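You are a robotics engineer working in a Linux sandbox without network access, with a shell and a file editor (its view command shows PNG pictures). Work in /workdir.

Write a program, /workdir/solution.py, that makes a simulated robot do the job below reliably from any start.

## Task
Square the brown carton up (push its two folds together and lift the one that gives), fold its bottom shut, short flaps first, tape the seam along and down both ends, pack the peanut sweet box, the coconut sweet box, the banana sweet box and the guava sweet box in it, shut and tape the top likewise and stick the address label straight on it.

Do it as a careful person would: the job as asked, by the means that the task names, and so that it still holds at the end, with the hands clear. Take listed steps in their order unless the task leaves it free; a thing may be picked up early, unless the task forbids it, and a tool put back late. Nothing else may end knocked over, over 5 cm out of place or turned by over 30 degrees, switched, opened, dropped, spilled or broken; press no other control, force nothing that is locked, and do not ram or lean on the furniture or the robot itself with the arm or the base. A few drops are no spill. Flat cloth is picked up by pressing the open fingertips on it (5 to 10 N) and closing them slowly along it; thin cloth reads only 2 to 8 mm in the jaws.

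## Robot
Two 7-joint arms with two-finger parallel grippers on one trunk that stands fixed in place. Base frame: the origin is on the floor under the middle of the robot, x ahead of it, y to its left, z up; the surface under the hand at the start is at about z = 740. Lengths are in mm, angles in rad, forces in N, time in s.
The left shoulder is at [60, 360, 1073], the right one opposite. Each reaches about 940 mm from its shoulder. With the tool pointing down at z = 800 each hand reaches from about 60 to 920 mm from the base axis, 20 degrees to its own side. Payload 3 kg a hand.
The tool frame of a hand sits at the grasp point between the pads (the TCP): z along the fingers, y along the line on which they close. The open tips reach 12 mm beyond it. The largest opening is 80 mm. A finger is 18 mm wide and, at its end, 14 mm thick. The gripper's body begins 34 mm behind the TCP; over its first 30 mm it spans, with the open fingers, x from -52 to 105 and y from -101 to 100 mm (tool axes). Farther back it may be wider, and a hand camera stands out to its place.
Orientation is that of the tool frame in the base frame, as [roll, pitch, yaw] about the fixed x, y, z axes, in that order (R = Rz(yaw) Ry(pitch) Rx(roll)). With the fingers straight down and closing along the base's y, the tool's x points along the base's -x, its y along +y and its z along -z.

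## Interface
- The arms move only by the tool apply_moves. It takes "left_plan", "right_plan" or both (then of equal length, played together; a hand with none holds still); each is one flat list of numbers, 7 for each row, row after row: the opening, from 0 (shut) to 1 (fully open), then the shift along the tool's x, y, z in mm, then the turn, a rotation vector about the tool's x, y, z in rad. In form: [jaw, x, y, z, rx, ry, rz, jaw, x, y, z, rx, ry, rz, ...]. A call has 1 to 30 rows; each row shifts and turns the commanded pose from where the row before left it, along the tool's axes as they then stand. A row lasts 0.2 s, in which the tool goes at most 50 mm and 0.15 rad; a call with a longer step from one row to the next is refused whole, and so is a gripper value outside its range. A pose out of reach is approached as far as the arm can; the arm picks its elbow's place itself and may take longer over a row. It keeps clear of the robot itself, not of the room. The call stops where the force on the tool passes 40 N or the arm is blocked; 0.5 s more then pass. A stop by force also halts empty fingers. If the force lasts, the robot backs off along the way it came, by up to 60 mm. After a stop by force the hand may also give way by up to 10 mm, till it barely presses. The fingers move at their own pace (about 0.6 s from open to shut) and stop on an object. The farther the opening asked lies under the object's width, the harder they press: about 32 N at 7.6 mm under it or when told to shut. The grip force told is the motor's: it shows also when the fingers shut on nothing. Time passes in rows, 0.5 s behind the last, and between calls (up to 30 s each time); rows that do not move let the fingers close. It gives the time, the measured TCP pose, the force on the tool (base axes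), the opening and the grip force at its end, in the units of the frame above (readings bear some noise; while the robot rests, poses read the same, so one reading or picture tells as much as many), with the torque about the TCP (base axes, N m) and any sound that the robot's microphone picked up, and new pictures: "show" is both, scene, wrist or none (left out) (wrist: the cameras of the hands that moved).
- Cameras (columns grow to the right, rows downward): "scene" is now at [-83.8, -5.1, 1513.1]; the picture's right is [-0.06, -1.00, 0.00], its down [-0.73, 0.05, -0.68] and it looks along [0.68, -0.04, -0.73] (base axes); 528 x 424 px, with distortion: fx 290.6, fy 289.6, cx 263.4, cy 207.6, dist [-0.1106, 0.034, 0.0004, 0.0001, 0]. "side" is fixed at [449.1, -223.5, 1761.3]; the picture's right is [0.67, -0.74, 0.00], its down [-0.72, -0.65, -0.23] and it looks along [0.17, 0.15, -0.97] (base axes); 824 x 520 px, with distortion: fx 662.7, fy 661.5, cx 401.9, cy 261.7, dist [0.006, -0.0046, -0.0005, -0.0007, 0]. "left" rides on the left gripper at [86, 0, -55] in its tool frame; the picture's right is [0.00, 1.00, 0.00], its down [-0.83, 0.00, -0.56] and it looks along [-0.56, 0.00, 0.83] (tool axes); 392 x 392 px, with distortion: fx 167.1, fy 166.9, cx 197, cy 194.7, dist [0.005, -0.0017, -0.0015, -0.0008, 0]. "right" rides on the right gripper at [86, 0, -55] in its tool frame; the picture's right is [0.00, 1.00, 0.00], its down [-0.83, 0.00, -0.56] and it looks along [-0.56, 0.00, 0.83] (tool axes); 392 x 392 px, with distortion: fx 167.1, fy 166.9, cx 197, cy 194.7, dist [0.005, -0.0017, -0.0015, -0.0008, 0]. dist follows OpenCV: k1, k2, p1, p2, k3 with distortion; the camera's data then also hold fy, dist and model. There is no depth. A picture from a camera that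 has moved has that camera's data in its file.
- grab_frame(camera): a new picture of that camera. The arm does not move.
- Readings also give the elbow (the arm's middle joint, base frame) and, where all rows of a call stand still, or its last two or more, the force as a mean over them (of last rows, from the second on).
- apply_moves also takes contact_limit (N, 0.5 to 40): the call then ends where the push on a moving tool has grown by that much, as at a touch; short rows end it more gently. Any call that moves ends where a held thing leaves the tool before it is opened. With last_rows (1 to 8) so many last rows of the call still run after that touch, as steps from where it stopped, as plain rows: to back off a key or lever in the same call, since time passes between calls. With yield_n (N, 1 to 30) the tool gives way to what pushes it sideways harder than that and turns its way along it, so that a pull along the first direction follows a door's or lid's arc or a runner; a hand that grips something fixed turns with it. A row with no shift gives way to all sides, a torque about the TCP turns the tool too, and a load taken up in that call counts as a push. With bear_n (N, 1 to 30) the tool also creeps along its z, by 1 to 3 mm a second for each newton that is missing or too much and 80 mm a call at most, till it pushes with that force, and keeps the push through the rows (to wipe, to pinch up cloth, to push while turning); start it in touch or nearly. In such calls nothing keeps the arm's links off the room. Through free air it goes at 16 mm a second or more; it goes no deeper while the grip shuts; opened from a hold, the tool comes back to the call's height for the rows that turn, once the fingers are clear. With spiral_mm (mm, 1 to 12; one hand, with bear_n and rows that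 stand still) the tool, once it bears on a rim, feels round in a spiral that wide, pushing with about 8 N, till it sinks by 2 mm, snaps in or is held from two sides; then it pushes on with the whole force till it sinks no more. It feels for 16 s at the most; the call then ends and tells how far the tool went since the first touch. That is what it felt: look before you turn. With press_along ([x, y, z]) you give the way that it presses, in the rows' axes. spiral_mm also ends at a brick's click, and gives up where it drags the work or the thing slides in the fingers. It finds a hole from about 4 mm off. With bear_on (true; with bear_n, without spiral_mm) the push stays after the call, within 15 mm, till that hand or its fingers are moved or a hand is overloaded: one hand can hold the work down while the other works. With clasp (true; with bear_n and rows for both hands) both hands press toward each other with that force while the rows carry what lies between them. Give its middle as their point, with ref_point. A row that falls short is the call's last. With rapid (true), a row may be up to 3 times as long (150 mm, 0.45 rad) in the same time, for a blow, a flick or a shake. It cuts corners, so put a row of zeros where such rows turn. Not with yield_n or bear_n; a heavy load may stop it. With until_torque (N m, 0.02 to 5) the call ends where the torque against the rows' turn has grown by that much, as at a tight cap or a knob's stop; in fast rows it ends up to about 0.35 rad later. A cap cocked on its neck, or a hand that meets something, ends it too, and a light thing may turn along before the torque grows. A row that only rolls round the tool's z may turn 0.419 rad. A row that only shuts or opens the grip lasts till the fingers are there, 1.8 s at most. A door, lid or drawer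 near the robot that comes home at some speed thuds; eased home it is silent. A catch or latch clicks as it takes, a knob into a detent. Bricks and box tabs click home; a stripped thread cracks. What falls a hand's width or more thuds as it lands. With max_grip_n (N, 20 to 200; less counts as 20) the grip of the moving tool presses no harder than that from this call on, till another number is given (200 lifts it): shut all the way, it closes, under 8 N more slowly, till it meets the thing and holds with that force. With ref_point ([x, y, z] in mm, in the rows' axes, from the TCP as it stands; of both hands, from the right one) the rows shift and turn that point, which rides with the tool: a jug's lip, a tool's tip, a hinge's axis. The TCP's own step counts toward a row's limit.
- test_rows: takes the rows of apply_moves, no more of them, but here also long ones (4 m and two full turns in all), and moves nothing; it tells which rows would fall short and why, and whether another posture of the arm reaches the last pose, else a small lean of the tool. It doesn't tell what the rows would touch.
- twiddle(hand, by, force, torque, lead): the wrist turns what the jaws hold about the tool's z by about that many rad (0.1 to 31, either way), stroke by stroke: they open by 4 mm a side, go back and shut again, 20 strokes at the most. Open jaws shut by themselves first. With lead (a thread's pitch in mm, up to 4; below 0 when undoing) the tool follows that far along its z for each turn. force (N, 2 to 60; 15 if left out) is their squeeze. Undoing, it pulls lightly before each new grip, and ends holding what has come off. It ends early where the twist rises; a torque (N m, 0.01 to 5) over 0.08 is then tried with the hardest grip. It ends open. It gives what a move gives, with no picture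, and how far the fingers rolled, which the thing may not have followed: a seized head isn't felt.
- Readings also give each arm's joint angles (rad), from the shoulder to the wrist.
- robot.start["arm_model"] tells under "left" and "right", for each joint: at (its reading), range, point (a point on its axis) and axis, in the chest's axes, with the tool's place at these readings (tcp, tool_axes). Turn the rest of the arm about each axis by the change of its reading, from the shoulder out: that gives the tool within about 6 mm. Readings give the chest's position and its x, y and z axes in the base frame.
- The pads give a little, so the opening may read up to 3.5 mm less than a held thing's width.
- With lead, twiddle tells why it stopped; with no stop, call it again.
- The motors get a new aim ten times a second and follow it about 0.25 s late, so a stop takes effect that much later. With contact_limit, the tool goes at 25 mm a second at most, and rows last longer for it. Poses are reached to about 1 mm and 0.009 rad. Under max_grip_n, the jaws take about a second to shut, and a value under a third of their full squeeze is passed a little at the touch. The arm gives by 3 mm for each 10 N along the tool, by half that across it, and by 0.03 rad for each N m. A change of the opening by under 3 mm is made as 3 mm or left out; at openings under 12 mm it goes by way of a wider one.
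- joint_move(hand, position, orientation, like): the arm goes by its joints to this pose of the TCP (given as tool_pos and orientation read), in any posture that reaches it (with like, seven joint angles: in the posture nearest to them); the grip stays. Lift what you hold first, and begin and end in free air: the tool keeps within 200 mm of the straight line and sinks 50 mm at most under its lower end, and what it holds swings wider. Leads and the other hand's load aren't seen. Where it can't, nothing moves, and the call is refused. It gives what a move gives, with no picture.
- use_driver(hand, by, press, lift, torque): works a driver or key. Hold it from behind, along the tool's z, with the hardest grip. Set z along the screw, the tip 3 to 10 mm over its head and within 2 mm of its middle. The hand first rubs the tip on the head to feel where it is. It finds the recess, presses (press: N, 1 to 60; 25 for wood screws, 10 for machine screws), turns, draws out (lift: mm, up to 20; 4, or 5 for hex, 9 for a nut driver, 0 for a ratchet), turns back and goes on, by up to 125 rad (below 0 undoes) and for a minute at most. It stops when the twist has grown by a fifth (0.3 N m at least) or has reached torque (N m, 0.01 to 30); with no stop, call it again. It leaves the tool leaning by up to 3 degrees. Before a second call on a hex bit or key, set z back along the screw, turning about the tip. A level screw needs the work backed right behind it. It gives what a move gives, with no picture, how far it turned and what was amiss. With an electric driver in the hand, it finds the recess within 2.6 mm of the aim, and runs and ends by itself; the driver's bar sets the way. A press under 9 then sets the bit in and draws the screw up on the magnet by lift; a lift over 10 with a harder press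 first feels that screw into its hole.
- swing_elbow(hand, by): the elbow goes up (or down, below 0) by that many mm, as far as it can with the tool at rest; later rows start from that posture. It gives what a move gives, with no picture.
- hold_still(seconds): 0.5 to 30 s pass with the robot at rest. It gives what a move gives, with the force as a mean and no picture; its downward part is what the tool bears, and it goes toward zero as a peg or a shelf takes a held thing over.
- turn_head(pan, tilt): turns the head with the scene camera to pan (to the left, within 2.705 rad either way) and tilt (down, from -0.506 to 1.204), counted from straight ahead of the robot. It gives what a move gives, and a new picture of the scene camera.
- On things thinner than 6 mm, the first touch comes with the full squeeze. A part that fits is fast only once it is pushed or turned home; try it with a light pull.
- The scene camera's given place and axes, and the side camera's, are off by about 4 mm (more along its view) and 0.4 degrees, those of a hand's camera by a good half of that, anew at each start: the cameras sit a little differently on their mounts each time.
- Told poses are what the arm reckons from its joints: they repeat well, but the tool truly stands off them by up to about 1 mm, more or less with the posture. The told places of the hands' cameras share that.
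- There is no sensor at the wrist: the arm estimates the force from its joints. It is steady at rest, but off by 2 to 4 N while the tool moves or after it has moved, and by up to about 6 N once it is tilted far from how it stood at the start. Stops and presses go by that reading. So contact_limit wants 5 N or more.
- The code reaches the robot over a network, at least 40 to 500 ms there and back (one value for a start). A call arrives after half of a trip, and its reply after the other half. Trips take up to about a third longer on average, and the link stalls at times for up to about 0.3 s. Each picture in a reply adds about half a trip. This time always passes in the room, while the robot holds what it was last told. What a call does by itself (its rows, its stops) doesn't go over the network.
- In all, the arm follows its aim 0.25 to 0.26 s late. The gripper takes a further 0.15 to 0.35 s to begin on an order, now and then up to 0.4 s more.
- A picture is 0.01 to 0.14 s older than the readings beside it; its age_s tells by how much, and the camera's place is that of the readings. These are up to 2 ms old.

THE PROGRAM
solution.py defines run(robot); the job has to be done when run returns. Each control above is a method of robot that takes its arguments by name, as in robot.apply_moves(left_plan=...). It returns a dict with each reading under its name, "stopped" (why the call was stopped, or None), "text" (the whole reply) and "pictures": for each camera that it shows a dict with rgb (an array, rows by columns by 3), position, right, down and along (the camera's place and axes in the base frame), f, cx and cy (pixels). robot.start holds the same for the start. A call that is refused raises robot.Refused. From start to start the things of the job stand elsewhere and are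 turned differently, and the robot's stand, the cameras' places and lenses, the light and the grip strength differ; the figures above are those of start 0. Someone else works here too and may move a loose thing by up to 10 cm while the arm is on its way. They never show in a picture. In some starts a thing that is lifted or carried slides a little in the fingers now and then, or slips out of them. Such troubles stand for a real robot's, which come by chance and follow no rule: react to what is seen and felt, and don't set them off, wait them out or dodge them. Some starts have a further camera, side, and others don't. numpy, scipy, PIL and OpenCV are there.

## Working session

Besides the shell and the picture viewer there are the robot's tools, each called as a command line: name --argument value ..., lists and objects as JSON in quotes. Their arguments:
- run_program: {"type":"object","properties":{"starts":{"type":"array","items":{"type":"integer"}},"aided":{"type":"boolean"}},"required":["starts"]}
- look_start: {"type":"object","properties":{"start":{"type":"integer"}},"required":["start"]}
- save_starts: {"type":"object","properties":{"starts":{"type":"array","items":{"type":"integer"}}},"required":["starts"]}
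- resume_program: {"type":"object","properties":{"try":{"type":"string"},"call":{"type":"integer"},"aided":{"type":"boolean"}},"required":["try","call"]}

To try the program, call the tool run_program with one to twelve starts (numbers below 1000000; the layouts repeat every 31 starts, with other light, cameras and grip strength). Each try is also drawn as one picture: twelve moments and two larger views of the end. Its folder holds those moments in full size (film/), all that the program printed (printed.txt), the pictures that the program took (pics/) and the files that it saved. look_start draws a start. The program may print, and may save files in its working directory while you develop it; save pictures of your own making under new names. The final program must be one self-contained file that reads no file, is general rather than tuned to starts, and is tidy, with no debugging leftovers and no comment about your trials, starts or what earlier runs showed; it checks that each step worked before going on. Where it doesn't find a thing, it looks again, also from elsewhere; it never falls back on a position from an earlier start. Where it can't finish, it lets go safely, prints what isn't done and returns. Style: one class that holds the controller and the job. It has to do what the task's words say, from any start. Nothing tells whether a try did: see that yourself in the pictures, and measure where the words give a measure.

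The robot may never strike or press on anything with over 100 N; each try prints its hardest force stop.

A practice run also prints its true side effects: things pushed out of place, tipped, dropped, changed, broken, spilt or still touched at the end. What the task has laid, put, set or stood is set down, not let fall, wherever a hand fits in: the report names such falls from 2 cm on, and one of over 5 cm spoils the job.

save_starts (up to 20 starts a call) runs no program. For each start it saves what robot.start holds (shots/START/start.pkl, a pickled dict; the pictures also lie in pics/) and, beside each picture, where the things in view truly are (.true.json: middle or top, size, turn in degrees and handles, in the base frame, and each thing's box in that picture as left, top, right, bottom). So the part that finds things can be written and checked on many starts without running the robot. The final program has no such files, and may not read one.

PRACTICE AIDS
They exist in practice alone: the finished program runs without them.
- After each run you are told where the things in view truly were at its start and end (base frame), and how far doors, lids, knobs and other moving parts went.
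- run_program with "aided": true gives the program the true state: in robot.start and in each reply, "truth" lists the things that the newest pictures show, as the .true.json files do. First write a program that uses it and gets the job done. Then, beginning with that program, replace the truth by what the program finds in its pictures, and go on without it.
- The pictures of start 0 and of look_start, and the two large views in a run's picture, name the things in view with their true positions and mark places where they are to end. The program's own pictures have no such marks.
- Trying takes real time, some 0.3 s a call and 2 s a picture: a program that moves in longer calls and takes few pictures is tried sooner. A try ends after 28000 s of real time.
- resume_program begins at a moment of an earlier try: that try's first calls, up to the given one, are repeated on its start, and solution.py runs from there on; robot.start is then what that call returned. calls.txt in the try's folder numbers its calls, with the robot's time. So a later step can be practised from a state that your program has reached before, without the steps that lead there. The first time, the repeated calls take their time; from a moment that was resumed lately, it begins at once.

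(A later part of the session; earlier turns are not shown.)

```bash
cd /workdir && wc -l src/*.py && cat mk && cat /tmp/ed.py && cat src/a_head.py
```

```text
  209 src/a_head.py
  137 src/a_see.py
  181 src/c_motion.py
  245 src/d_look.py
  227 src/d_square.py
  220 src/e_flaps.py
   46 src/f_late.py
  152 src/g_pack.py
   59 src/h_label.py
   35 src/y_run.py
    4 src/z_tail.py
 1515 total
#!/usr/bin/env python3
"""mk exp.py [runprefix checkpoint]  -> solution.py (dev build);  mk final -> tidy build"""
import sys, glob, pickle, base64, py_compile
src = ''.join(open(f).read() for f in sorted(glob.glob('src/*.py')))
if sys.argv[1] != 'final':
    src += open('dev.py').read() + open('aid.py').read() + open(sys.argv[1]).read()
    import os; src += '\nFROM, UNTIL = %r, %r\n' % (os.environ.get('FROM') or (sys.argv[3] if len(sys.argv) > 3 else None), os.environ.get('UNTIL'))
    src += 'CKNAME = %r\n' % (sys.argv[3] if len(sys.argv) > 3 else '')
    if len(sys.argv) > 2:
        d = glob.glob('runs/%s*' % sys.argv[2])[0]; ck = pickle.load(open(d + '/ck.pkl', 'rb'))
        n, st = ck[sys.argv[3]]
        if len(sys.argv) > 4: n = int(sys.argv[4])
        print('try', d[5:], 'call', n, [l for l in open(d + '/calls.txt') if l.split() and l.split()[0] == str(n)])
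        src += '\nCK = %r\n' % base64.b64encode(pickle.dumps((n, st)))
open('solution.py', 'w').write(src); py_compile.compile('solution.py', doraise=True)
def sub(f,a,b):
    f='/workdir/src/'+f if '/' not in f else f
    s=open(f).read(); assert s.count(a)==1,(f,a,s.count(a)); open(f,'w').write(s.replace(a,b))
def between(f,a,b,new):
    f='/workdir/src/'+f if '/' not in f else f
    s=open(f).read(); assert s.count(a)==1,(f,a,s.count(a)); i=s.index(a); j=s.index(b,i+1) if b else len(s); open(f,'w').write(s[:i]+new+s[j:])
"""Square, close, tape, pack and label a carton with two arms.

Lengths are in mm, forces in N and angles in degrees; poses are 4 x 4 matrices in the base frame.
"""
from contextlib import suppress
from functools import partial
from itertools import product
from types import SimpleNamespace

import cv2
import numpy as np
from scipy.ndimage import binary_erosion, binary_fill_holes
from scipy.optimize import minimize
from scipy.spatial.transform import Rotation

HANDS = ('left', 'right')
SIDE = {'left': 1, 'right': -1}
X, Y, UP = np.eye(3)
TABLE = 740.0

# How far an arm gives for each newton, the push that ends a careful approach, and how often a step is tried.
GIVE, TOUCH, TRIES = 0.3, 10, 5

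# The carton: half its inner length and width, the board, the flaps and their hinges' distance from its middle.
HALF_LENGTH, HALF_WIDTH, BOARD, FLAP = 105.0, 75.0, 3.5, 76.0
LONG_HINGE, SHORT_HINGE = 51.0, 47.0
LID = LONG_HINGE + BOARD / 2
FLAT = (360, 250, 8)

# Squaring up: the fingertips that lift the fold and press on the tube, and how far the carton slides to the right.
HOOK, THUMB, CARRY = np.array([-9, -40, 12]), np.array([-9, 40, 12]), 127

# The tape gun in its own frame: the roller's middle and radius, and where the handle is taken.
ROLLER, ROLLER_RADIUS, GUN_GRIP = np.array([141.4, -49.6, 0.0]), 12.3, (-40, -17.5, 7)
GUN_HEIGHT, HANDLE = TABLE + 29, ((127, 20, 26), (-87.5, -17, 0))

LABEL, FEEDER = (100, 64), (118, 120, 75)
SWEETS = {'peanut': (85, 52, 38), 'coconut': (80, 55, 34), 'banana': (88, 48, 30), 'guava': (75, 50, 36)}
PACKING_PITCH, ASIDE_PITCHES = {'peanut': -28, 'coconut': -28, 'banana': 0, 'guava': 0}, (0, 16)

# The boxes that the gun, the label on its feeder and the carton fill, in their own frames: middle and size.
PARTS = {'gun': {'gun': ((70, -30, 0), (168, 66, 58)), 'roll': ((37, 12, 0), (104, 104, 58)), 'handle': ((-85, -17.5, 0), (136, 24, 36))},
         'label': {'label': ((0, 0, 0), (*LABEL, 2)), 'feeder': ((33, 0, -FEEDER[2] / 2), FEEDER)},
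         'flat': {'flat': ((0, 0, 4), FLAT)},
         'carton': {'carton': ((0, 0, 90), (225, 165, 180)), 'flaps': ((0, 0, 135), (215, 275, 65))}}

# Colours relative to the table's: the hues they lie between and their least strength.
COLOURS = {'card': (-72, -28, 0.24), 'tape': (-72, -30, 0.56), 'gun': (-20, 14, 0.5), 'peanut': (-92, -66, 0.7),
           'coconut': (125, 180, 0.28), 'banana': (-150, -98, 0.33), 'guava': (4, 40, 0.33),
           'cream': (-105, -70, 0.27), 'brown': (-70, -20, 0.55)}
BANDS = {'peanut': 'brown', 'coconut': 'white', 'banana': 'cream', 'guava': 'white'}

# The hand's body, block, camera and wrist as boxes in the tool frame.
HAND_PARTS = [((-20, -102, -60), (20, 102, -35)), ((-30, -102, -105), (30, 102, -60)), ((-53, -16, -84), (-30, 16, -46)),
              ((30, -20, -83), (108, 20, -46)), ((-45, -45, -250), (45, 45, -115)), ((-20, -100, -160), (20, -45, -120))]


class Trouble(Exception):
    """A step did not work."""


def vec(*values):
    return np.array(values, float)


def first(entry):
    return entry[0]


def unit(v):
    return np.asarray(v, float) / np.linalg.norm(v)


def sin(degrees):
    return np.sin(np.radians(degrees))


def cos(degrees):
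    return np.cos(np.radians(degrees))


def wrap(degrees, period=360):
    return (degrees + period / 2) % period - period / 2


def heading(v):
    return np.degrees(np.arctan2(v[1], v[0]))


def spin(axis, degrees):
    return cv2.Rodrigues(np.radians(degrees) * np.asarray(axis, float))[0]


def aim(z, x):
    """The orientation with this z axis and its x axis as near to x as can be."""
    z = unit(z)
    x = unit(x - z * (x @ z))
    return np.column_stack([x, np.cross(z, x), z])


def tool(yaw=0.0, pitch=0.0):
    """The fingers pointing down and pitched toward the heading yaw, the camera behind them."""
    return spin(UP, yaw) @ spin(Y, -pitch) @ aim(-UP, -X)


def pose(point, orientation=np.eye(3)):
    frame = np.eye(4)
    frame[:3, :3], frame[:3, 3] = orientation, point
    return frame


def place(frame, points):
    return np.asarray(points, float) @ frame[:3, :3].T + frame[:3, 3]


def shift(frame, by):
    return pose(frame[:3, 3] + by, frame[:3, :3])


def turn_about(frame, point, axis, degrees):
    rotation = spin(axis, degrees)
    return pose(point + rotation @ (frame[:3, 3] - point), rotation @ frame[:3, :3])


def turn_between(a, b):
    return Rotation.from_matrix(a[:3, :3].T @ b[:3, :3]).as_rotvec()


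def offset(a, b):
    """The distance and the angle between two frames."""
    return np.linalg.norm(a[:3, 3] - b[:3, 3]), np.degrees(np.linalg.norm(turn_between(a, b)))


def yaw_of(frame):
    """The heading of a tool's pose once its fingers are swung straight down."""
    swing = Rotation.align_vectors([-UP], [frame[:3, 2]])[0]
    return heading(swing.apply(-frame[:3, 0]))


def wrist_yaw(hand, yaw):
    """A tool's heading, counted within the range through which the hand's wrist turns."""
    return wrap(yaw + 45 * SIDE[hand]) - 45 * SIDE[hand]


def shoulder(hand):
    return vec(60, 360 * SIDE[hand], 1073)


def slack(hand, frame):
    """How much farther the arm could stretch in this pose of its tool."""
    back = shoulder(hand) - place(frame, (0, 0, -210))
    return 715 - np.linalg.norm(back - 88 * unit(back - frame[:3, 2] * (back @ frame[:3, 2])))


def lattice(low, high, pitch=14):
    """Points spread over the faces of a box."""
    axes = [np.linspace(a, b, int(np.ceil((b - a) / pitch)) + 1) for a, b in zip(low, high)]
    points = np.stack(np.meshgrid(*axes), -1).reshape(-1, 3)
    return points[((points == low) | (points == high)).any(1)]


def footprint(frame, length, width):
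    """Points that fill a rectangle on the table."""
    xs, ys = (np.linspace(-half, half, int(half // 14) + 2) for half in (length / 2, width / 2))
    return place(level(*frame[:2, 3], heading(frame[:3, 0]), TABLE + 10), [(x, y, 0) for x in xs for y in ys])


def finger_points(jaw):
    return vec(*[(x, side * (40 * jaw + y), z) for x in (-9, 0, 9) for side in (-1, 1)
                 for z, thickness in ((12, 14), (0, 16), (-12, 19), (-24, 24), (-35, 26)) for y in (0, thickness)])


def box_distance(points, frame, size):
    """How far the nearest of the points lies outside a box; below zero inside it."""
    beyond = np.abs((points - frame[:3, 3]) @ frame[:3, :3]) - np.divide(size, 2)
    return (np.linalg.norm(np.maximum(beyond, 0), axis=-1) + np.minimum(beyond.max(-1), 0)).min()


def parts_of(name, frame):
    """The boxes, as frame and size, that a thing fills at this place."""
    parts = {name: ((0, 0, 0), SWEETS[name])} if name in SWEETS else PARTS[name]
    return {part: (frame @ pose(middle), size) for part, (middle, size) in parts.items()}


def touching(orientation, point, normal, gap=0.0):
    """The tool's pose in which the fingertips just meet, at this point, a face with this outward normal."""
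    tips = vec(*[(x, y, 12) for x in (-9, 9) for y in (-13 - gap / 2, 13 + gap / 2)]) @ orientation.T
    depth = tips @ normal
    return pose(point - tips[depth < depth.min() + 1.5].mean(0), orientation)


def on_flap(hinge, inward, angle, radius):
    """A point on the outer face of a flap that is folded inward by angle, and that face's normal."""
    normal = sin(angle) * UP - cos(angle) * inward
    return hinge + radius * (cos(angle) * UP + sin(angle) * inward) + BOARD / 2 * normal, normal


def look_pose(point, yaw, lean, distance):
    """The tool's pose in which its camera sees point, clear of the fingers, along a line that leans toward yaw."""
    orientation = tool(yaw, lean - 12)
    return pose(point - distance * tool(yaw, lean)[:, 2] - orientation @ vec(86, 0, -55), orientation)


def gun_frame(roller, down, travel):
    """The gun's frame with its roller at this point, pointing along down and taping along travel."""
    y = -aim(down, travel)[:, 0]
    axes = np.column_stack([unit(down), y, np.cross(unit(down), y)])
    return pose(roller - axes @ ROLLER, axes)
```

```bash
cd /workdir && cat src/a_see.py src/c_motion.py
```

```text
def ramp(value, middle, width):
    return np.clip((value - middle) / width + 0.5, 0, 1)


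def corners(size, middle=(0, 0, 0)):
    return vec(*[(x, y, z) for x in (-0.5, 0.5) for y in (-0.5, 0.5) for z in (-0.5, 0.5)]) * size + middle


def level(x, y, yaw, z=TABLE):
    return pose((x, y, z), spin(UP, yaw))


def project(view, points):
    """The pixels of points and their depths."""
    image = points @ view.matrix[:, :3].T + view.matrix[:, 3]
    return image[..., :2] / np.maximum(image[..., 2:], 15), image[..., 2]


def from_above(view, image, xs, ys, z):
    """An image of the view redrawn on a level grid, rows along x and columns along y."""
    grid = np.stack(np.broadcast_arrays(xs[:, None], ys[None], z), -1)
    return cv2.remap(np.float32(image * view.seen), np.float32(project(view, grid)[0]), None, cv2.INTER_LINEAR)


def in_sight(view, shape):
    """The share of a shape's corners that the view shows."""
    columns, rows = np.int32(project(view, np.vstack(shape))[0]).T
    inside = (columns >= 0) & (columns < view.seen.shape[1]) & (rows >= 0) & (rows < view.seen.shape[0])
    return view.seen[rows[inside], columns[inside]].sum() / len(rows)


def colour(view, name):
    """How much each pixel shows the named colour, from 0 to 1."""
    if name == 'white':
        return ramp(view.light, 0.42, 0.25) * (1 - ramp(view.strength, 0.4, 0.15))
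    if name in ('dark', 'black'):
        return 1 - ramp(view.light, -0.4 if name == 'dark' else -0.6, 0.25)
    if name == 'table':
        return (1 - ramp(view.strength, 0.09, 0.05)) * (1 - ramp(np.abs(view.light), 0.4, 0.15))
    low, high, least = COLOURS[name]
    return ramp(view.hue, low, 6) * (1 - ramp(view.hue, high, 6)) * ramp(view.strength, least, 0.6 * least)


def evidence(view, names):
    """From 1 where a pixel shows one of the colours to -1 where it shows none; 0 where it is hidden."""
    shown = np.max([colour(view, name) for name in names], 0)
    shown = cv2.morphologyEx(shown, cv2.MORPH_CLOSE, np.ones((3, 3), np.uint8))
    if 'card' in names:
        shown = np.maximum(shown, binary_erosion(binary_fill_holes(shown > 0.5)))
    return (2 * shown - 1) * view.seen


def outline_score(views, images, shapes, margin):
    """A function that sums the views' images inside the outline of a shape (convex sets of points) near these shapes."""
    around = np.vstack([part + margin * way for shape in shapes for part in shape for way in (X, -X, Y, -Y)])
    crops = []
    for view, image in zip(views, images):
        pixels = project(view, around)[0]
        low, high = np.clip([pixels.min(0) - 3, pixels.max(0) + 4], 0, view.seen.shape[::-1]).astype(int)
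        if (high - low).min() > 4:
            zoom = int(np.clip(420 // (high - low).max(), 1, 4))
            crop = np.float32(image[low[1]:high[1], low[0]:high[0]])
            crops.append((view, low - 0.5 + 0.5 / zoom, zoom, cv2.resize(crop, None, fx=zoom, fy=zoom)))

    def score(shape):
        total = 0.0
        for view, origin, zoom, crop in crops:
            mask = np.zeros(crop.shape, np.uint8)
            for part in shape:
                pixels = (project(view, part)[0] - origin) * zoom * 16
                cv2.fillConvexPoly(mask, cv2.convexHull(np.int32(np.round(pixels))), 1, shift=4)
            total += cv2.mean(crop, mask)[0] * cv2.countNonZero(mask) / zoom ** 2
        return total

    return score


def agreement(views, images, shape):
    """The mean of the images over what the views show of a shape."""
    seen = outline_score(views, [view.seen for view in views], [shape], 5)(shape)
    return outline_score(views, images, [shape], 5)(shape) / max(seen, 30)


def fit(views, names, shape, starts, steps, margin=35):
    """The numbers with which shape best matches the colours, searched from the best starts, and the match, up to 1."""
    starts, steps, images = np.array(starts, float), np.array(steps, float), [evidence(view, names) for view in views]
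    score = outline_score(views, images, [shape(*start) for start in starts], margin)

    def improve(numbers, scale):
        simplex = np.vstack([numbers / steps, numbers / steps + scale * np.eye(len(steps))])
        options = {'initial_simplex': simplex, 'xatol': 0.03 * scale, 'fatol': np.inf, 'maxfev': 70 * len(steps)}
        found = minimize(lambda scaled: -score(shape(*scaled * steps)), simplex[0], method='Nelder-Mead', options=options)
        return found.x * steps, -found.fun

    starts = sorted(starts, key=lambda start: -score(shape(*start)))[:3]
    best = max((improve(start, 1) for start in starts), key=lambda found: found[1])[0]
    best = improve(improve(best, -0.6)[0], 0.3)[0]
    return best, agreement(views, images, shape(*best))


def box_shape(size, z):
    return lambda x, y, yaw: [place(level(x, y, yaw, z), corners(size))]


def gun_shape(x, y, yaw):
    """The red parts of the lying tape gun: its handle and the hub of its roll."""
    hub = vec(*[(35.5 + 35 * cos(angle), 11 + 35 * sin(angle), 26) for angle in range(0, 360, 20)])
    return [place(level(x, y, yaw, GUN_HEIGHT), part) for part in (corners(*HANDLE), hub)]


def tube_shape(x, y, yaw, angle):
    """The carton lying open on a long wall, its short walls at angle to the table."""
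    lean = HALF_WIDTH * cos(angle)
    section = [(side * (HALF_LENGTH + BOARD) + top * lean, BOARD + (top + 1) * HALF_WIDTH * sin(angle) + top * BOARD)
               for side in (-1, 1) for top in (-1, 1)]
    return [place(level(x, y, yaw), [(along, end * (LONG_HINGE + FLAP), z) for along, z in section for end in (-1, 1)])]


def carton_shape(height):
    """The standing carton with its middle at this height and its upper flaps folded inward by their angles."""
    outer = vec(HALF_LENGTH + BOARD, HALF_WIDTH + BOARD, 0)
    body = corners(2 * outer + (height - TABLE + LONG_HINGE) * UP, (TABLE - height + LONG_HINGE) / 2 * UP)

    def shape(x, y, yaw, left=90, right=90, near=90, far=90):
        parts = [body]
        for outward, angle, hinge in ((Y, left, LONG_HINGE), (-Y, right, LONG_HINGE), (-X, near, SHORT_HINGE), (X, far, SHORT_HINGE)):
            root = outward * (outer - BOARD / 2) + hinge * UP
            edge = np.cross(UP, outward) * (outer - BOARD - 1)
            angle = min(angle, 90)
            tip, normal = FLAP * (cos(angle) * UP - sin(angle) * outward), sin(angle) * UP + cos(angle) * outward
            parts.append(root + tip / 2 + corners((1, 2, BOARD)) @ vec(tip, edge, normal))
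        frame = level(x, y, yaw, height)
        return [place(frame, part) for part in parts]

    return shape



class CartonPacker:
    """The controller and the job."""

    def __init__(self, robot):
        self.robot = robot
        self.reading, self.heard = {}, []
        self.take(robot.start)
        self.target = {hand: self.measured(hand) for hand in HANDS}
        self.jaw = {hand: 1.0 for hand in HANDS}
        self.hand_points = np.vstack([lattice(*part) for part in HAND_PARTS])
        self.put_down = {}  # for a hand that holds something, the function that sets it down safely

        self.greys, self.mounts = {}, {hand: [] for hand in HANDS}
        self.edge = self.left_edge = 500.0
        self.places, self.things = {}, {}  # the frames of what has been found, and the boxes to keep clear of
        self.spot = self.flat_spot = self.tube_spot = self.reserved = self.needed = None

        self.centre, self.along = None, X
        self.flaps = None  # the angles of the upper flaps while the carton stands: left, right, near, far
        self.quarters = [0, 1]
        self.loose = list(SWEETS)
        self.gun = self.gun_home = self.in_gun = None
        self.bite = 0

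    # ---------------------------------------------------------------- moving

    def take(self, reply):
        self.reading.update(reply)
        if reply.get('heard'):
            self.heard += [sound.strip() for sound in str(reply['heard']).split(',')]
        return reply

    def measured(self, hand):
        turn = Rotation.from_euler('xyz', self.reading[hand + '_orientation'])
        return pose(self.reading[hand + '_tool_pos'], turn.as_matrix())

    def force(self, hand):
        return np.array(self.reading[hand + '_contact_force'])

    def gap(self, hand):
        return self.reading[hand + '_finger_gap']

    def clearance(self, frame, jaw, spare=(), things=None):
        """The least distance from a hand in this pose to the things on the table, and the nearest thing."""
        body = place(frame, self.hand_points)
        points = np.vstack([body, place(frame, finger_points(jaw))])
        distances = [(box_distance(points, *box), name) for name, box in (things or self.things).items() if name not in spare]
        return min(distances + [(body[:, 2].min() - TABLE, 'table')])

    def interpolate(self, ways, step, turn):
        """Cuts ways of poses or (pose, opening) pairs, played together, into rows of (pose, opening).

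        The rows are short wherever a hand is low enough to meet something.
        """
        now = {hand: (self.target[hand], self.jaw[hand]) for hand in ways}
        rows = {hand: [] for hand in ways}
        for index in range(max(map(len, ways.values()))):
            legs = {}
            for hand, way in ways.items():
                entry = way[min(index, len(way) - 1)]
                goal, jaw = entry if isinstance(entry, tuple) else (entry, now[hand][1])
                start = now[hand][0]
                goal = start if goal is None else goal
                legs[hand] = (start, goal[:3, 3] - start[:3, 3], turn_between(start, goal), jaw)
                now[hand] = (goal, jaw)
            length = max(np.linalg.norm(leg[1]) for leg in legs.values())
            angle = max(np.degrees(np.linalg.norm(leg[2])) for leg in legs.values())
            part, height = 0.0, min(leg[0][2, 3] for leg in legs.values())
            while part < 1 - 1e-9:
                short = min(step, np.interp(height - TABLE, [95, 140], [10, step]))
                part += (1 - part) / np.ceil((1 - part) * max(length / short, angle / turn, 1) - 1e-6)
                for hand, (start, travel, rotation, jaw) in legs.items():
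                    turned = start[:3, :3] @ cv2.Rodrigues(rotation * part)[0]
                    rows[hand].append((pose(start[:3, 3] + travel * part, turned), jaw))
                height = min(sequence[-1][0][2, 3] for sequence in rows.values())
        return rows

    def plans(self, rows):
        plans = {}
        for hand, sequence in rows.items():
            before, numbers = self.target[hand], []
            for frame, jaw in sequence:
                travel = before[:3, :3].T @ (frame[:3, 3] - before[:3, 3])
                numbers += [jaw, *travel, *turn_between(before, frame)]
                before = frame
            plans[hand + '_plan'] = [float(number) for number in numbers]
        return plans

    @staticmethod
    def ways(left, right):
        given = {'left': left, 'right': right}
        return {hand: way if isinstance(way, list) else [way] for hand, way in given.items() if way is not None}

    def falls_short(self, plans):
        text = self.robot.test_rows(**plans)['text']
        return text if 'fall short' in text else None

    def reachable(self, left=None, right=None):
        rows = self.interpolate(self.ways(left, right), 2000, 100)
        return not self.falls_short(self.plans(rows))

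    def move(self, left=None, right=None, step=45.0, turn=8.0, spare=(), **options):
        """Takes the hands along their ways. Only the things named in spare may be touched."""
        rows = self.interpolate(self.ways(left, right), step, turn)
        for hand, sequence in rows.items():
            least = min(1, self.clearance(self.target[hand], self.jaw[hand], spare)[0] - 1)
            distance, name = min(self.clearance(*row, spare) for row in sequence)
            if distance < least:
                raise Trouble(f'the {hand} hand would meet the {name}')
        for index in range(0, len(next(iter(rows.values()))), 30):
            batch = {hand: sequence[index:index + 30] for hand, sequence in rows.items()}
            plans = self.plans(batch)
            short = self.falls_short(plans)
            if short:
                raise Trouble('out of reach: ' + short)
            stopped = self.take(self.robot.apply_moves(**plans, **options))['stopped']
            for hand, sequence in batch.items():
                self.target[hand], self.jaw[hand] = sequence[-1]
            if stopped:
                self.target.update({hand: self.measured(hand) for hand in batch})
                if 'left the tool' in stopped:
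                    self.put_down.clear()
                raise Trouble(stopped)

    def way_to(self, hand, goal, jaw=None, height=1020.0):
        """A way up, across and down to goal on which the wrist stays within its range."""
        start = self.target[hand]
        ends = [shift(frame, max(0, height - frame[2, 3]) * UP) for frame in (start, goal)]
        ends = [shift(end, max(0, 15 - slack(hand, end)) * unit((shoulder(hand) - end[:3, 3]) * (1, 1, 0))) for end in ends]
        yaws = [wrist_yaw(hand, yaw_of(frame)) for frame in (start, goal)]
        parts = np.linspace(0, 1, int(abs(yaws[1] - yaws[0]) // 100) + 2)[1:-1]
        between = [pose((1 - p) * ends[0][:3, 3] + p * ends[1][:3, 3], tool(np.interp(p, [0, 1], yaws))) for p in parts]
        return [ends[0], *between, (ends[1], self.jaw[hand] if jaw is None else jaw), goal]

    def nudge(self, hand, by, **options):
        self.move(**{hand: shift(self.target[hand], by)}, **options)

    def grip(self, hand, jaw, **options):
        self.move(**{hand: [(None, jaw)] * 3}, **options)
        return self.gap(hand)

    def press(self, hand, force, reach, spare=()):
        """Lowers a hand in small steps, by reach at most, until it pushes with about force; gives its height at the touch."""
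        rest, lowest = self.force(hand)[2], self.target[hand][2, 3] - reach
        load = 0
        while load < force - 2:
            if self.target[hand][2, 3] < lowest:
                raise Trouble(f'the {hand} hand finds nothing to press on')
            self.nudge(hand, -np.clip(GIVE * (force - load), 1, 3) * UP, step=2, spare=spare)
            load = self.force(hand)[2] - rest
        return self.target[hand][2, 3] + GIVE * load

    def wait(self, seconds):
        self.take(self.robot.hold_still(seconds=seconds))

    def picture(self, camera):
        return self.take(self.robot.grab_frame(camera=camera))['pictures'][camera]

    def park(self, *hands):
        """Raises the hands, takes them to their own sides and sets the arms in their usual posture."""
        self.move(**{hand: self.way_to(hand, pose((430, 400 * SIDE[hand] - 60, 1060), tool())) for hand in hands})
        for hand in hands:
            usual = vec(0.15 * SIDE[hand] - 0.15, -0.5, 0, 2.6, 0, 1.05, 0.15 * SIDE[hand] - 0.15)
            if np.abs(self.reading[hand + '_joint angles'] - usual).max() > 0.35:
                self.take(self.robot.joint_move(hand=hand, position=self.target[hand][:3, 3].tolist(),
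                                                orientation=[np.pi, 0.0, np.pi], like=usual.tolist()))


    def retreat(self):
        """Sets down what is held, frees the hands and takes them out of the way, the empty ones first."""
        for hand in sorted(HANDS, key=lambda hand: hand in self.put_down):
            actions = [partial(self.grip, hand, min(1, self.gap(hand) / 80 + 0.2), spare=self.things),
                       lambda: self.nudge(hand, -40 * self.target[hand][:3, 2], step=15, spare=self.things),
                       lambda: self.nudge(hand, max(0, 1000 - self.target[hand][2, 3]) * UP, step=25, spare=self.things)]
            for action in [self.put_down.pop(hand), *actions] if hand in self.put_down else actions:
                with suppress(Trouble, self.robot.Refused):
                    action()
        for hand in HANDS:
            with suppress(Trouble, self.robot.Refused):
                self.park(hand)
```

```bash
cd /workdir && cat src/d_look.py
```

```text
    # ---------------------------------------------------------------- seeing

    def view(self, camera):
        """A new picture, freed of distortion, with its colours taken relative to the table's."""
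        picture = self.picture(camera)
        lens = vec((picture['f'], 0, picture['cx'] - 0.5), (0, picture['fy'], picture['cy'] - 0.5), (0, 0, 1))
        axes, position = vec(picture['right'], picture['down'], picture['along']), vec(*picture['position'])
        if camera in HANDS:
            position += self.measured(camera)[:3, :3] @ self.mount(camera)
        view = SimpleNamespace(matrix=lens @ np.column_stack([axes, -axes @ position]), position=position, focal=picture['f'])
        image = cv2.undistort(np.float32(picture['rgb']) + 4, lens, vec(*picture.get('dist', [0] * 5)))
        view.seen = cv2.erode(np.uint8(image.min(2) > 3.9), np.ones((3, 3), np.uint8))
        self.hide_arms(view)
        logs = np.log(np.maximum(image, 4))
        logs = logs - self.table_colour(camera, view, logs)
        red, blue = logs[..., 0] - logs[..., 1], logs[..., 2] - logs[..., 1]
        view.hue, view.strength = np.degrees(np.arctan2(blue, red)), np.hypot(red, blue)
        view.light = logs.max(2)
        return view

    def calibrate(self, hand, view):
        """Learns from the black pads of the open fingers how the hand's camera sits on its mount."""
        frame, view = self.measured(hand), SimpleNamespace(**vars(view))
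        pads = [corners((17, 8.5, 19), (1.5, side * (self.gap(hand) / 2 + 3.8), -0.7)) for side in (-1, 1)]
        view.seen = np.ones_like(view.seen)
        view.seen[int(project(view, place(frame, (9, 0, -9)))[0][1]):] = 0
        offset, match = fit([view], ['black'], lambda *by: [place(frame, pad - by) for pad in pads], [(0, 0, 0)], (2, 2, 2), 15)
        if match > 0.2 and np.abs(offset).max() < 11:
            self.mounts[hand].append(self.mount(hand) + offset)

    def mount(self, hand):
        return np.median(self.mounts[hand] or [(0, 0, 0)], 0)

    def hide_arms(self, view):
        for hand in HANDS:
            frame, elbow = self.measured(hand), vec(*self.reading[hand + '_elbow'])
            body = place(frame, self.hand_points)
            arm = np.vstack([np.linspace(place(frame, (0, 0, -230)), elbow, 14), np.linspace(elbow, shoulder(hand), 8)])
            groups = ((body[np.linalg.norm(body - view.position, axis=1) > 50], 9), (arm, 80),
                      (place(frame, finger_points(self.gap(hand) / 80)), 7))
            for points, radius in groups:
                for pixel, depth in zip(*project(view, points)):
                    if depth > 2 * radius:
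                        cv2.circle(view.seen, np.int32(pixel).tolist(), int(view.focal * radius / depth + 1), 0, -1)

    def table_colour(self, camera, view, logs):
        """The logarithm of the table's colour in this picture."""
        xs, ys = np.arange(self.edge + 20, self.edge + 450, 8), np.arange(-700, 300, 8.0)
        samples = np.stack([from_above(view, image, xs, ys, TABLE).ravel() for image in (*logs.transpose(2, 0, 1), 1)], 1)
        samples = samples[samples[:, 3] > 0.999, :3]
        table = self.greys.get(camera, np.log([100.0, 103.0, 108.0]))
        for reach in (0.2, 0.12, 0.08):
            tint = samples - table
            near = np.ptp(tint, axis=1) < reach
            if near.sum() > 100:
                table = np.median(samples[near], 0)
        self.greys[camera] = table
        return np.float32(table)

    def find_surroundings(self, view):
        """Finds the table's front and left edges and the foot of the poster."""
        def step(profile):
            return np.argmax(np.convolve(profile, [1] * 10 + [-1] * 10, 'valid')) + 10

        table = colour(view, 'table')
        xs, ys = np.arange(160, 680, 4.0), np.arange(-300, 300, 8.0)
        self.edge = xs[step(from_above(view, table, xs, ys, TABLE - 25).mean(1))]
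        xs, ys = self.edge + np.arange(40, 400, 8.0), np.arange(720, 200, -4.0)
        self.left_edge = ys[step(from_above(view, table, xs, ys, TABLE).mean(0))]
        xs, ys = self.edge + np.arange(350, 700, 4.0), np.arange(-500, -120, 8.0)
        white = from_above(view, colour(view, 'white'), xs, ys, TABLE).mean(1)
        foot = xs[np.argmax(white > 0.2)] if white.max() > 0.2 else xs[-1]
        board = pose((foot - 25, -280, TABLE), spin(Y, 24))
        self.things['poster'] = (shift(board, board[:3, :3] @ (40, 0, 150)), (80, 680, 310))

    def brightest(self, views, name, z, size, near):
        """The place on the table, or within 140 mm of the point near, with the most of a thing's colour."""
        xs, ys = np.arange(self.edge, self.things['poster'][0][0, 3] - (140 if name == 'label' else 60), 5.0), np.arange(-850, 560, 5.0)

        def share(view, shade):
            return cv2.GaussianBlur(from_above(view, colour(view, shade), xs, ys, z), None, size / 15)

        if name == 'label':
            heat = np.max([np.minimum(share(view, 'white'), share(view, 'dark')) for view in views], 0)
        else:
            heat = np.max([share(view, name) for view in views], 0)
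        if near is not None:
            heat *= np.hypot(xs[:, None] - near[0], ys - near[1]) < 140
        row, column = np.unravel_index(heat.argmax(), heat.shape)
        return vec(xs[row], ys[column])

    @staticmethod
    def looks(name):
        """A lying thing's colours, its shape as a function of its place and heading, and the height of its frame."""
        if name in SWEETS:
            z = TABLE + SWEETS[name][2] / 2
            return [name, BANDS[name]], box_shape(SWEETS[name], z), z
        return {'label': (['white'], box_shape((*LABEL, 0), TABLE + FEEDER[2]), TABLE + FEEDER[2]),
                'gun': (['gun'], gun_shape, GUN_HEIGHT), 'flat': (['card'], box_shape(FLAT, TABLE + 5), TABLE)}[name]

    def recognise(self, name, views, near=None):
        """Looks for a thing that lies on the table; notes its place and tells whether it was there."""
        colours, shape, z = self.looks(name)
        shade, rise, size, yaws = {'label': (name, 0, 100, (-30, 0, 30)), 'gun': (name, 15, 120, range(0, 360, 15)),
                                   'flat': ('card', 0, 300, range(0, 180, 15))}.get(name, (name, 10, 70, range(0, 180, 30)))
        spot = self.brightest(views, shade, z + rise, size, near)
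        middles = [(35, 12, 0), (-45, -15, 0), (-85, -17, 0)] if name == 'gun' else [(0, 0, 0)]
        starts = [(*(spot - (spin(UP, yaw) @ middle)[:2]), yaw) for yaw in yaws for middle in middles]
        (x, y, yaw), match = fit(views, colours, shape, starts, (8, 8, 8))
        if match < 0.45 or max(in_sight(view, shape(x, y, yaw)) for view in views) < 0.7:
            return False
        frame = level(x, y, wrap(yaw, 180) if name == 'label' else yaw, z)
        if name == 'flat':
            frame = max((frame, level(x, y, yaw + 180)), key=lambda turned: self.slot_depth(views, turned))
        self.note_place(name, frame)
        return True

    def note_place(self, name, frame):
        self.places[name] = frame
        self.things.update(parts_of(name, frame))

    def forget(self, name):
        """Takes a thing that is being worked on off the list of those to keep clear of."""
        for part in PARTS.get(name, [name]):
            self.things.pop(part, None)

    @staticmethod
    def slot_depth(views, flat):
        """How dark the flat carton is where the slots beside its upper short panel should be."""
        slots = vec(*[[(x, side * y, 11) for side in (-1, 1) for y in range(60, 120, 4)] for x in range(-40, -19, 2)])
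        pixels = [np.float32(project(view, place(flat, slots))[0]) for view in views]
        return -sum(cv2.remap(view.light, at, None, cv2.INTER_LINEAR).mean(1).min() for view, at in zip(views, pixels))

    def look_at(self, hand, point, distance=340):
        """A view of point from above."""
        yaw = np.clip(heading(point - shoulder(hand)), -45, 45)
        poses = [look_pose(point, yaw, lean, distance) for lean in (12, 20, 28, 36, 44)]
        goal = max(poses, key=lambda frame: min(slack(hand, frame), 25))
        self.move(**{hand: self.way_to(hand, shift(goal, max(0, 1020 - goal[2, 3]) * UP), 1.0)})
        view = self.view(hand)
        self.calibrate(hand, view)
        return view

    def overviews(self):
        """Yields views of the whole table: first from the head, then from the hands."""
        self.move(**{hand: self.way_to(hand, pose((380, 560 * SIDE[hand], 1100), tool())) for hand in HANDS})
        for pan, tilt in ((-0.15, 0.8), (0.2, 0.9), (-0.5, 0.9)):
            self.take(self.robot.turn_head(pan=pan, tilt=tilt))
            yield self.view('scene')
        for hand, y in (('left', 300), ('left', 0), ('right', -550), ('right', -250)):
            for ahead in (100, 300):
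                view = self.look_at(hand, vec(self.edge + ahead, y, TABLE), 420)
                self.park(hand)
                yield view

    def search(self, names):
        missing = list(names)
        for view in self.overviews():
            missing = [name for name in missing if not self.recognise(name, [view])]
            if not missing:
                return
        raise Trouble('not found: ' + ', '.join(missing))

    def find(self, name):
        """Looks closely at a thing on the table, and at the boxes around it, and gives its frame."""
        hand = 'right' if name in ('flat', 'gun') else 'left'
        for _ in range(4):
            before = self.places[name][:3, 3]
            view = self.look_at(hand, before, 400 if name == 'flat' else 340)
            for other in self.loose:
                if other != name and in_sight(view, [place(self.places[other], corners(SWEETS[other]))]) == 1:
                    self.recognise(other, [view], self.places[other][:3, 3])
            if not self.recognise(name, [view], before):
                self.search([name])
            elif np.linalg.norm(self.places[name][:3, 3] - before) < 60:
                return self.places[name]
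        raise Trouble(f'the {name} cannot be seen clearly')

    def confirm(self, name, *hands):
        """Makes sure, with the hands that hover over a thing, that it still lies where it was last seen."""
        colours, shape, _ = self.looks(name)
        before = vec(*self.places[name][:2, 3], heading(self.places[name][:3, 0]))
        now, match = fit([self.view(hand) for hand in hands], colours, shape, [before], (5, 5, 3))
        if match < 0.45 or (np.abs(now - before) > (10, 10, 7)).any():
            raise Trouble(f'the {name} has been moved')

    def survey(self):
        """Finds everything, first from afar and then from close by, and plans where to work."""
        self.find_surroundings(next(self.overviews()))
        self.find_surroundings(self.view('scene'))
        self.search(['flat', 'gun', 'label', *SWEETS])
        self.gun_home = self.find('gun')
        self.find('flat')
        self.park('right')
        for name in (*SWEETS, 'label'):
            self.find(name)
        self.choose_spots()

    def carton_views(self, hands):
        """Views of the carton from its sides, with the other things blanked out."""
        middle = vec(*self.centre[:2], 840)
        for hand in hands:
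            if abs(self.reading[hand + '_joint angles'][2]) > 0.25:
                self.park(hand)
        self.move(**{hand: self.way_to(hand, look_pose(middle, -70 * SIDE[hand], 46, 430), height=1050) for hand in hands})
        views = [self.view(hand) for hand in hands]
        for view in views:
            for name in {'roll', 'gun', 'peanut'} & set(self.things):
                frame, size = self.things[name]
                pixels, depths = project(view, place(frame, corners(size)))
                if depths.min() > 100:
                    cv2.fillConvexPoly(view.seen, cv2.convexHull(np.int32(pixels)), 0)
        return views

    def fit_carton(self, hands, *guesses):
        """Fits each guess (shape, heading, angles) around the carton's last place; gives the best one's number, heading and angles."""
        for _ in range(3):
            views, (x, y) = self.carton_views(hands), self.centre[:2]
            fits = [fit(views, ['card'], shape, [(x + a, y + b, yaw, *angles) for a, b in product((0, -70, 70), repeat=2)],
                        (6, 6, 3, *[10] * len(angles))) for shape, yaw, angles in guesses]
            best = int(np.argmax([match for _, match in fits]))
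            found, match = fits[best]
            self.centre = vec(*found[:2], self.centre[2])
            if match > 0.6 and np.hypot(*(found[:2] - (x, y))) < 60:
                return best, found[2], found[3:]
        raise Trouble('the carton does not stand as it should')

    def find_carton(self, *hands):
        """Finds the standing carton and gives the angles of its upper flaps."""
        _, yaw, angles = self.fit_carton(hands or HANDS, (carton_shape(self.centre[2]), heading(self.along), self.flaps))
        self.along = spin(UP, yaw) @ X
        return np.minimum(angles, 90)

    def carton_parts(self):
        return parts_of('carton', level(*self.centre[:2], heading(self.along)))

    def check_carton(self, flaps):
        """Makes sure that the carton has kept its place and that its upper flaps stand at about these angles."""
        before, self.flaps = self.centre, flaps
        angles = self.find_carton()
        if np.linalg.norm(self.centre - before) > 25:
            raise Trouble('the carton has slid away')
        if (np.abs(angles - flaps) > 60).any():
            raise Trouble('the flaps do not stand as they should')
```

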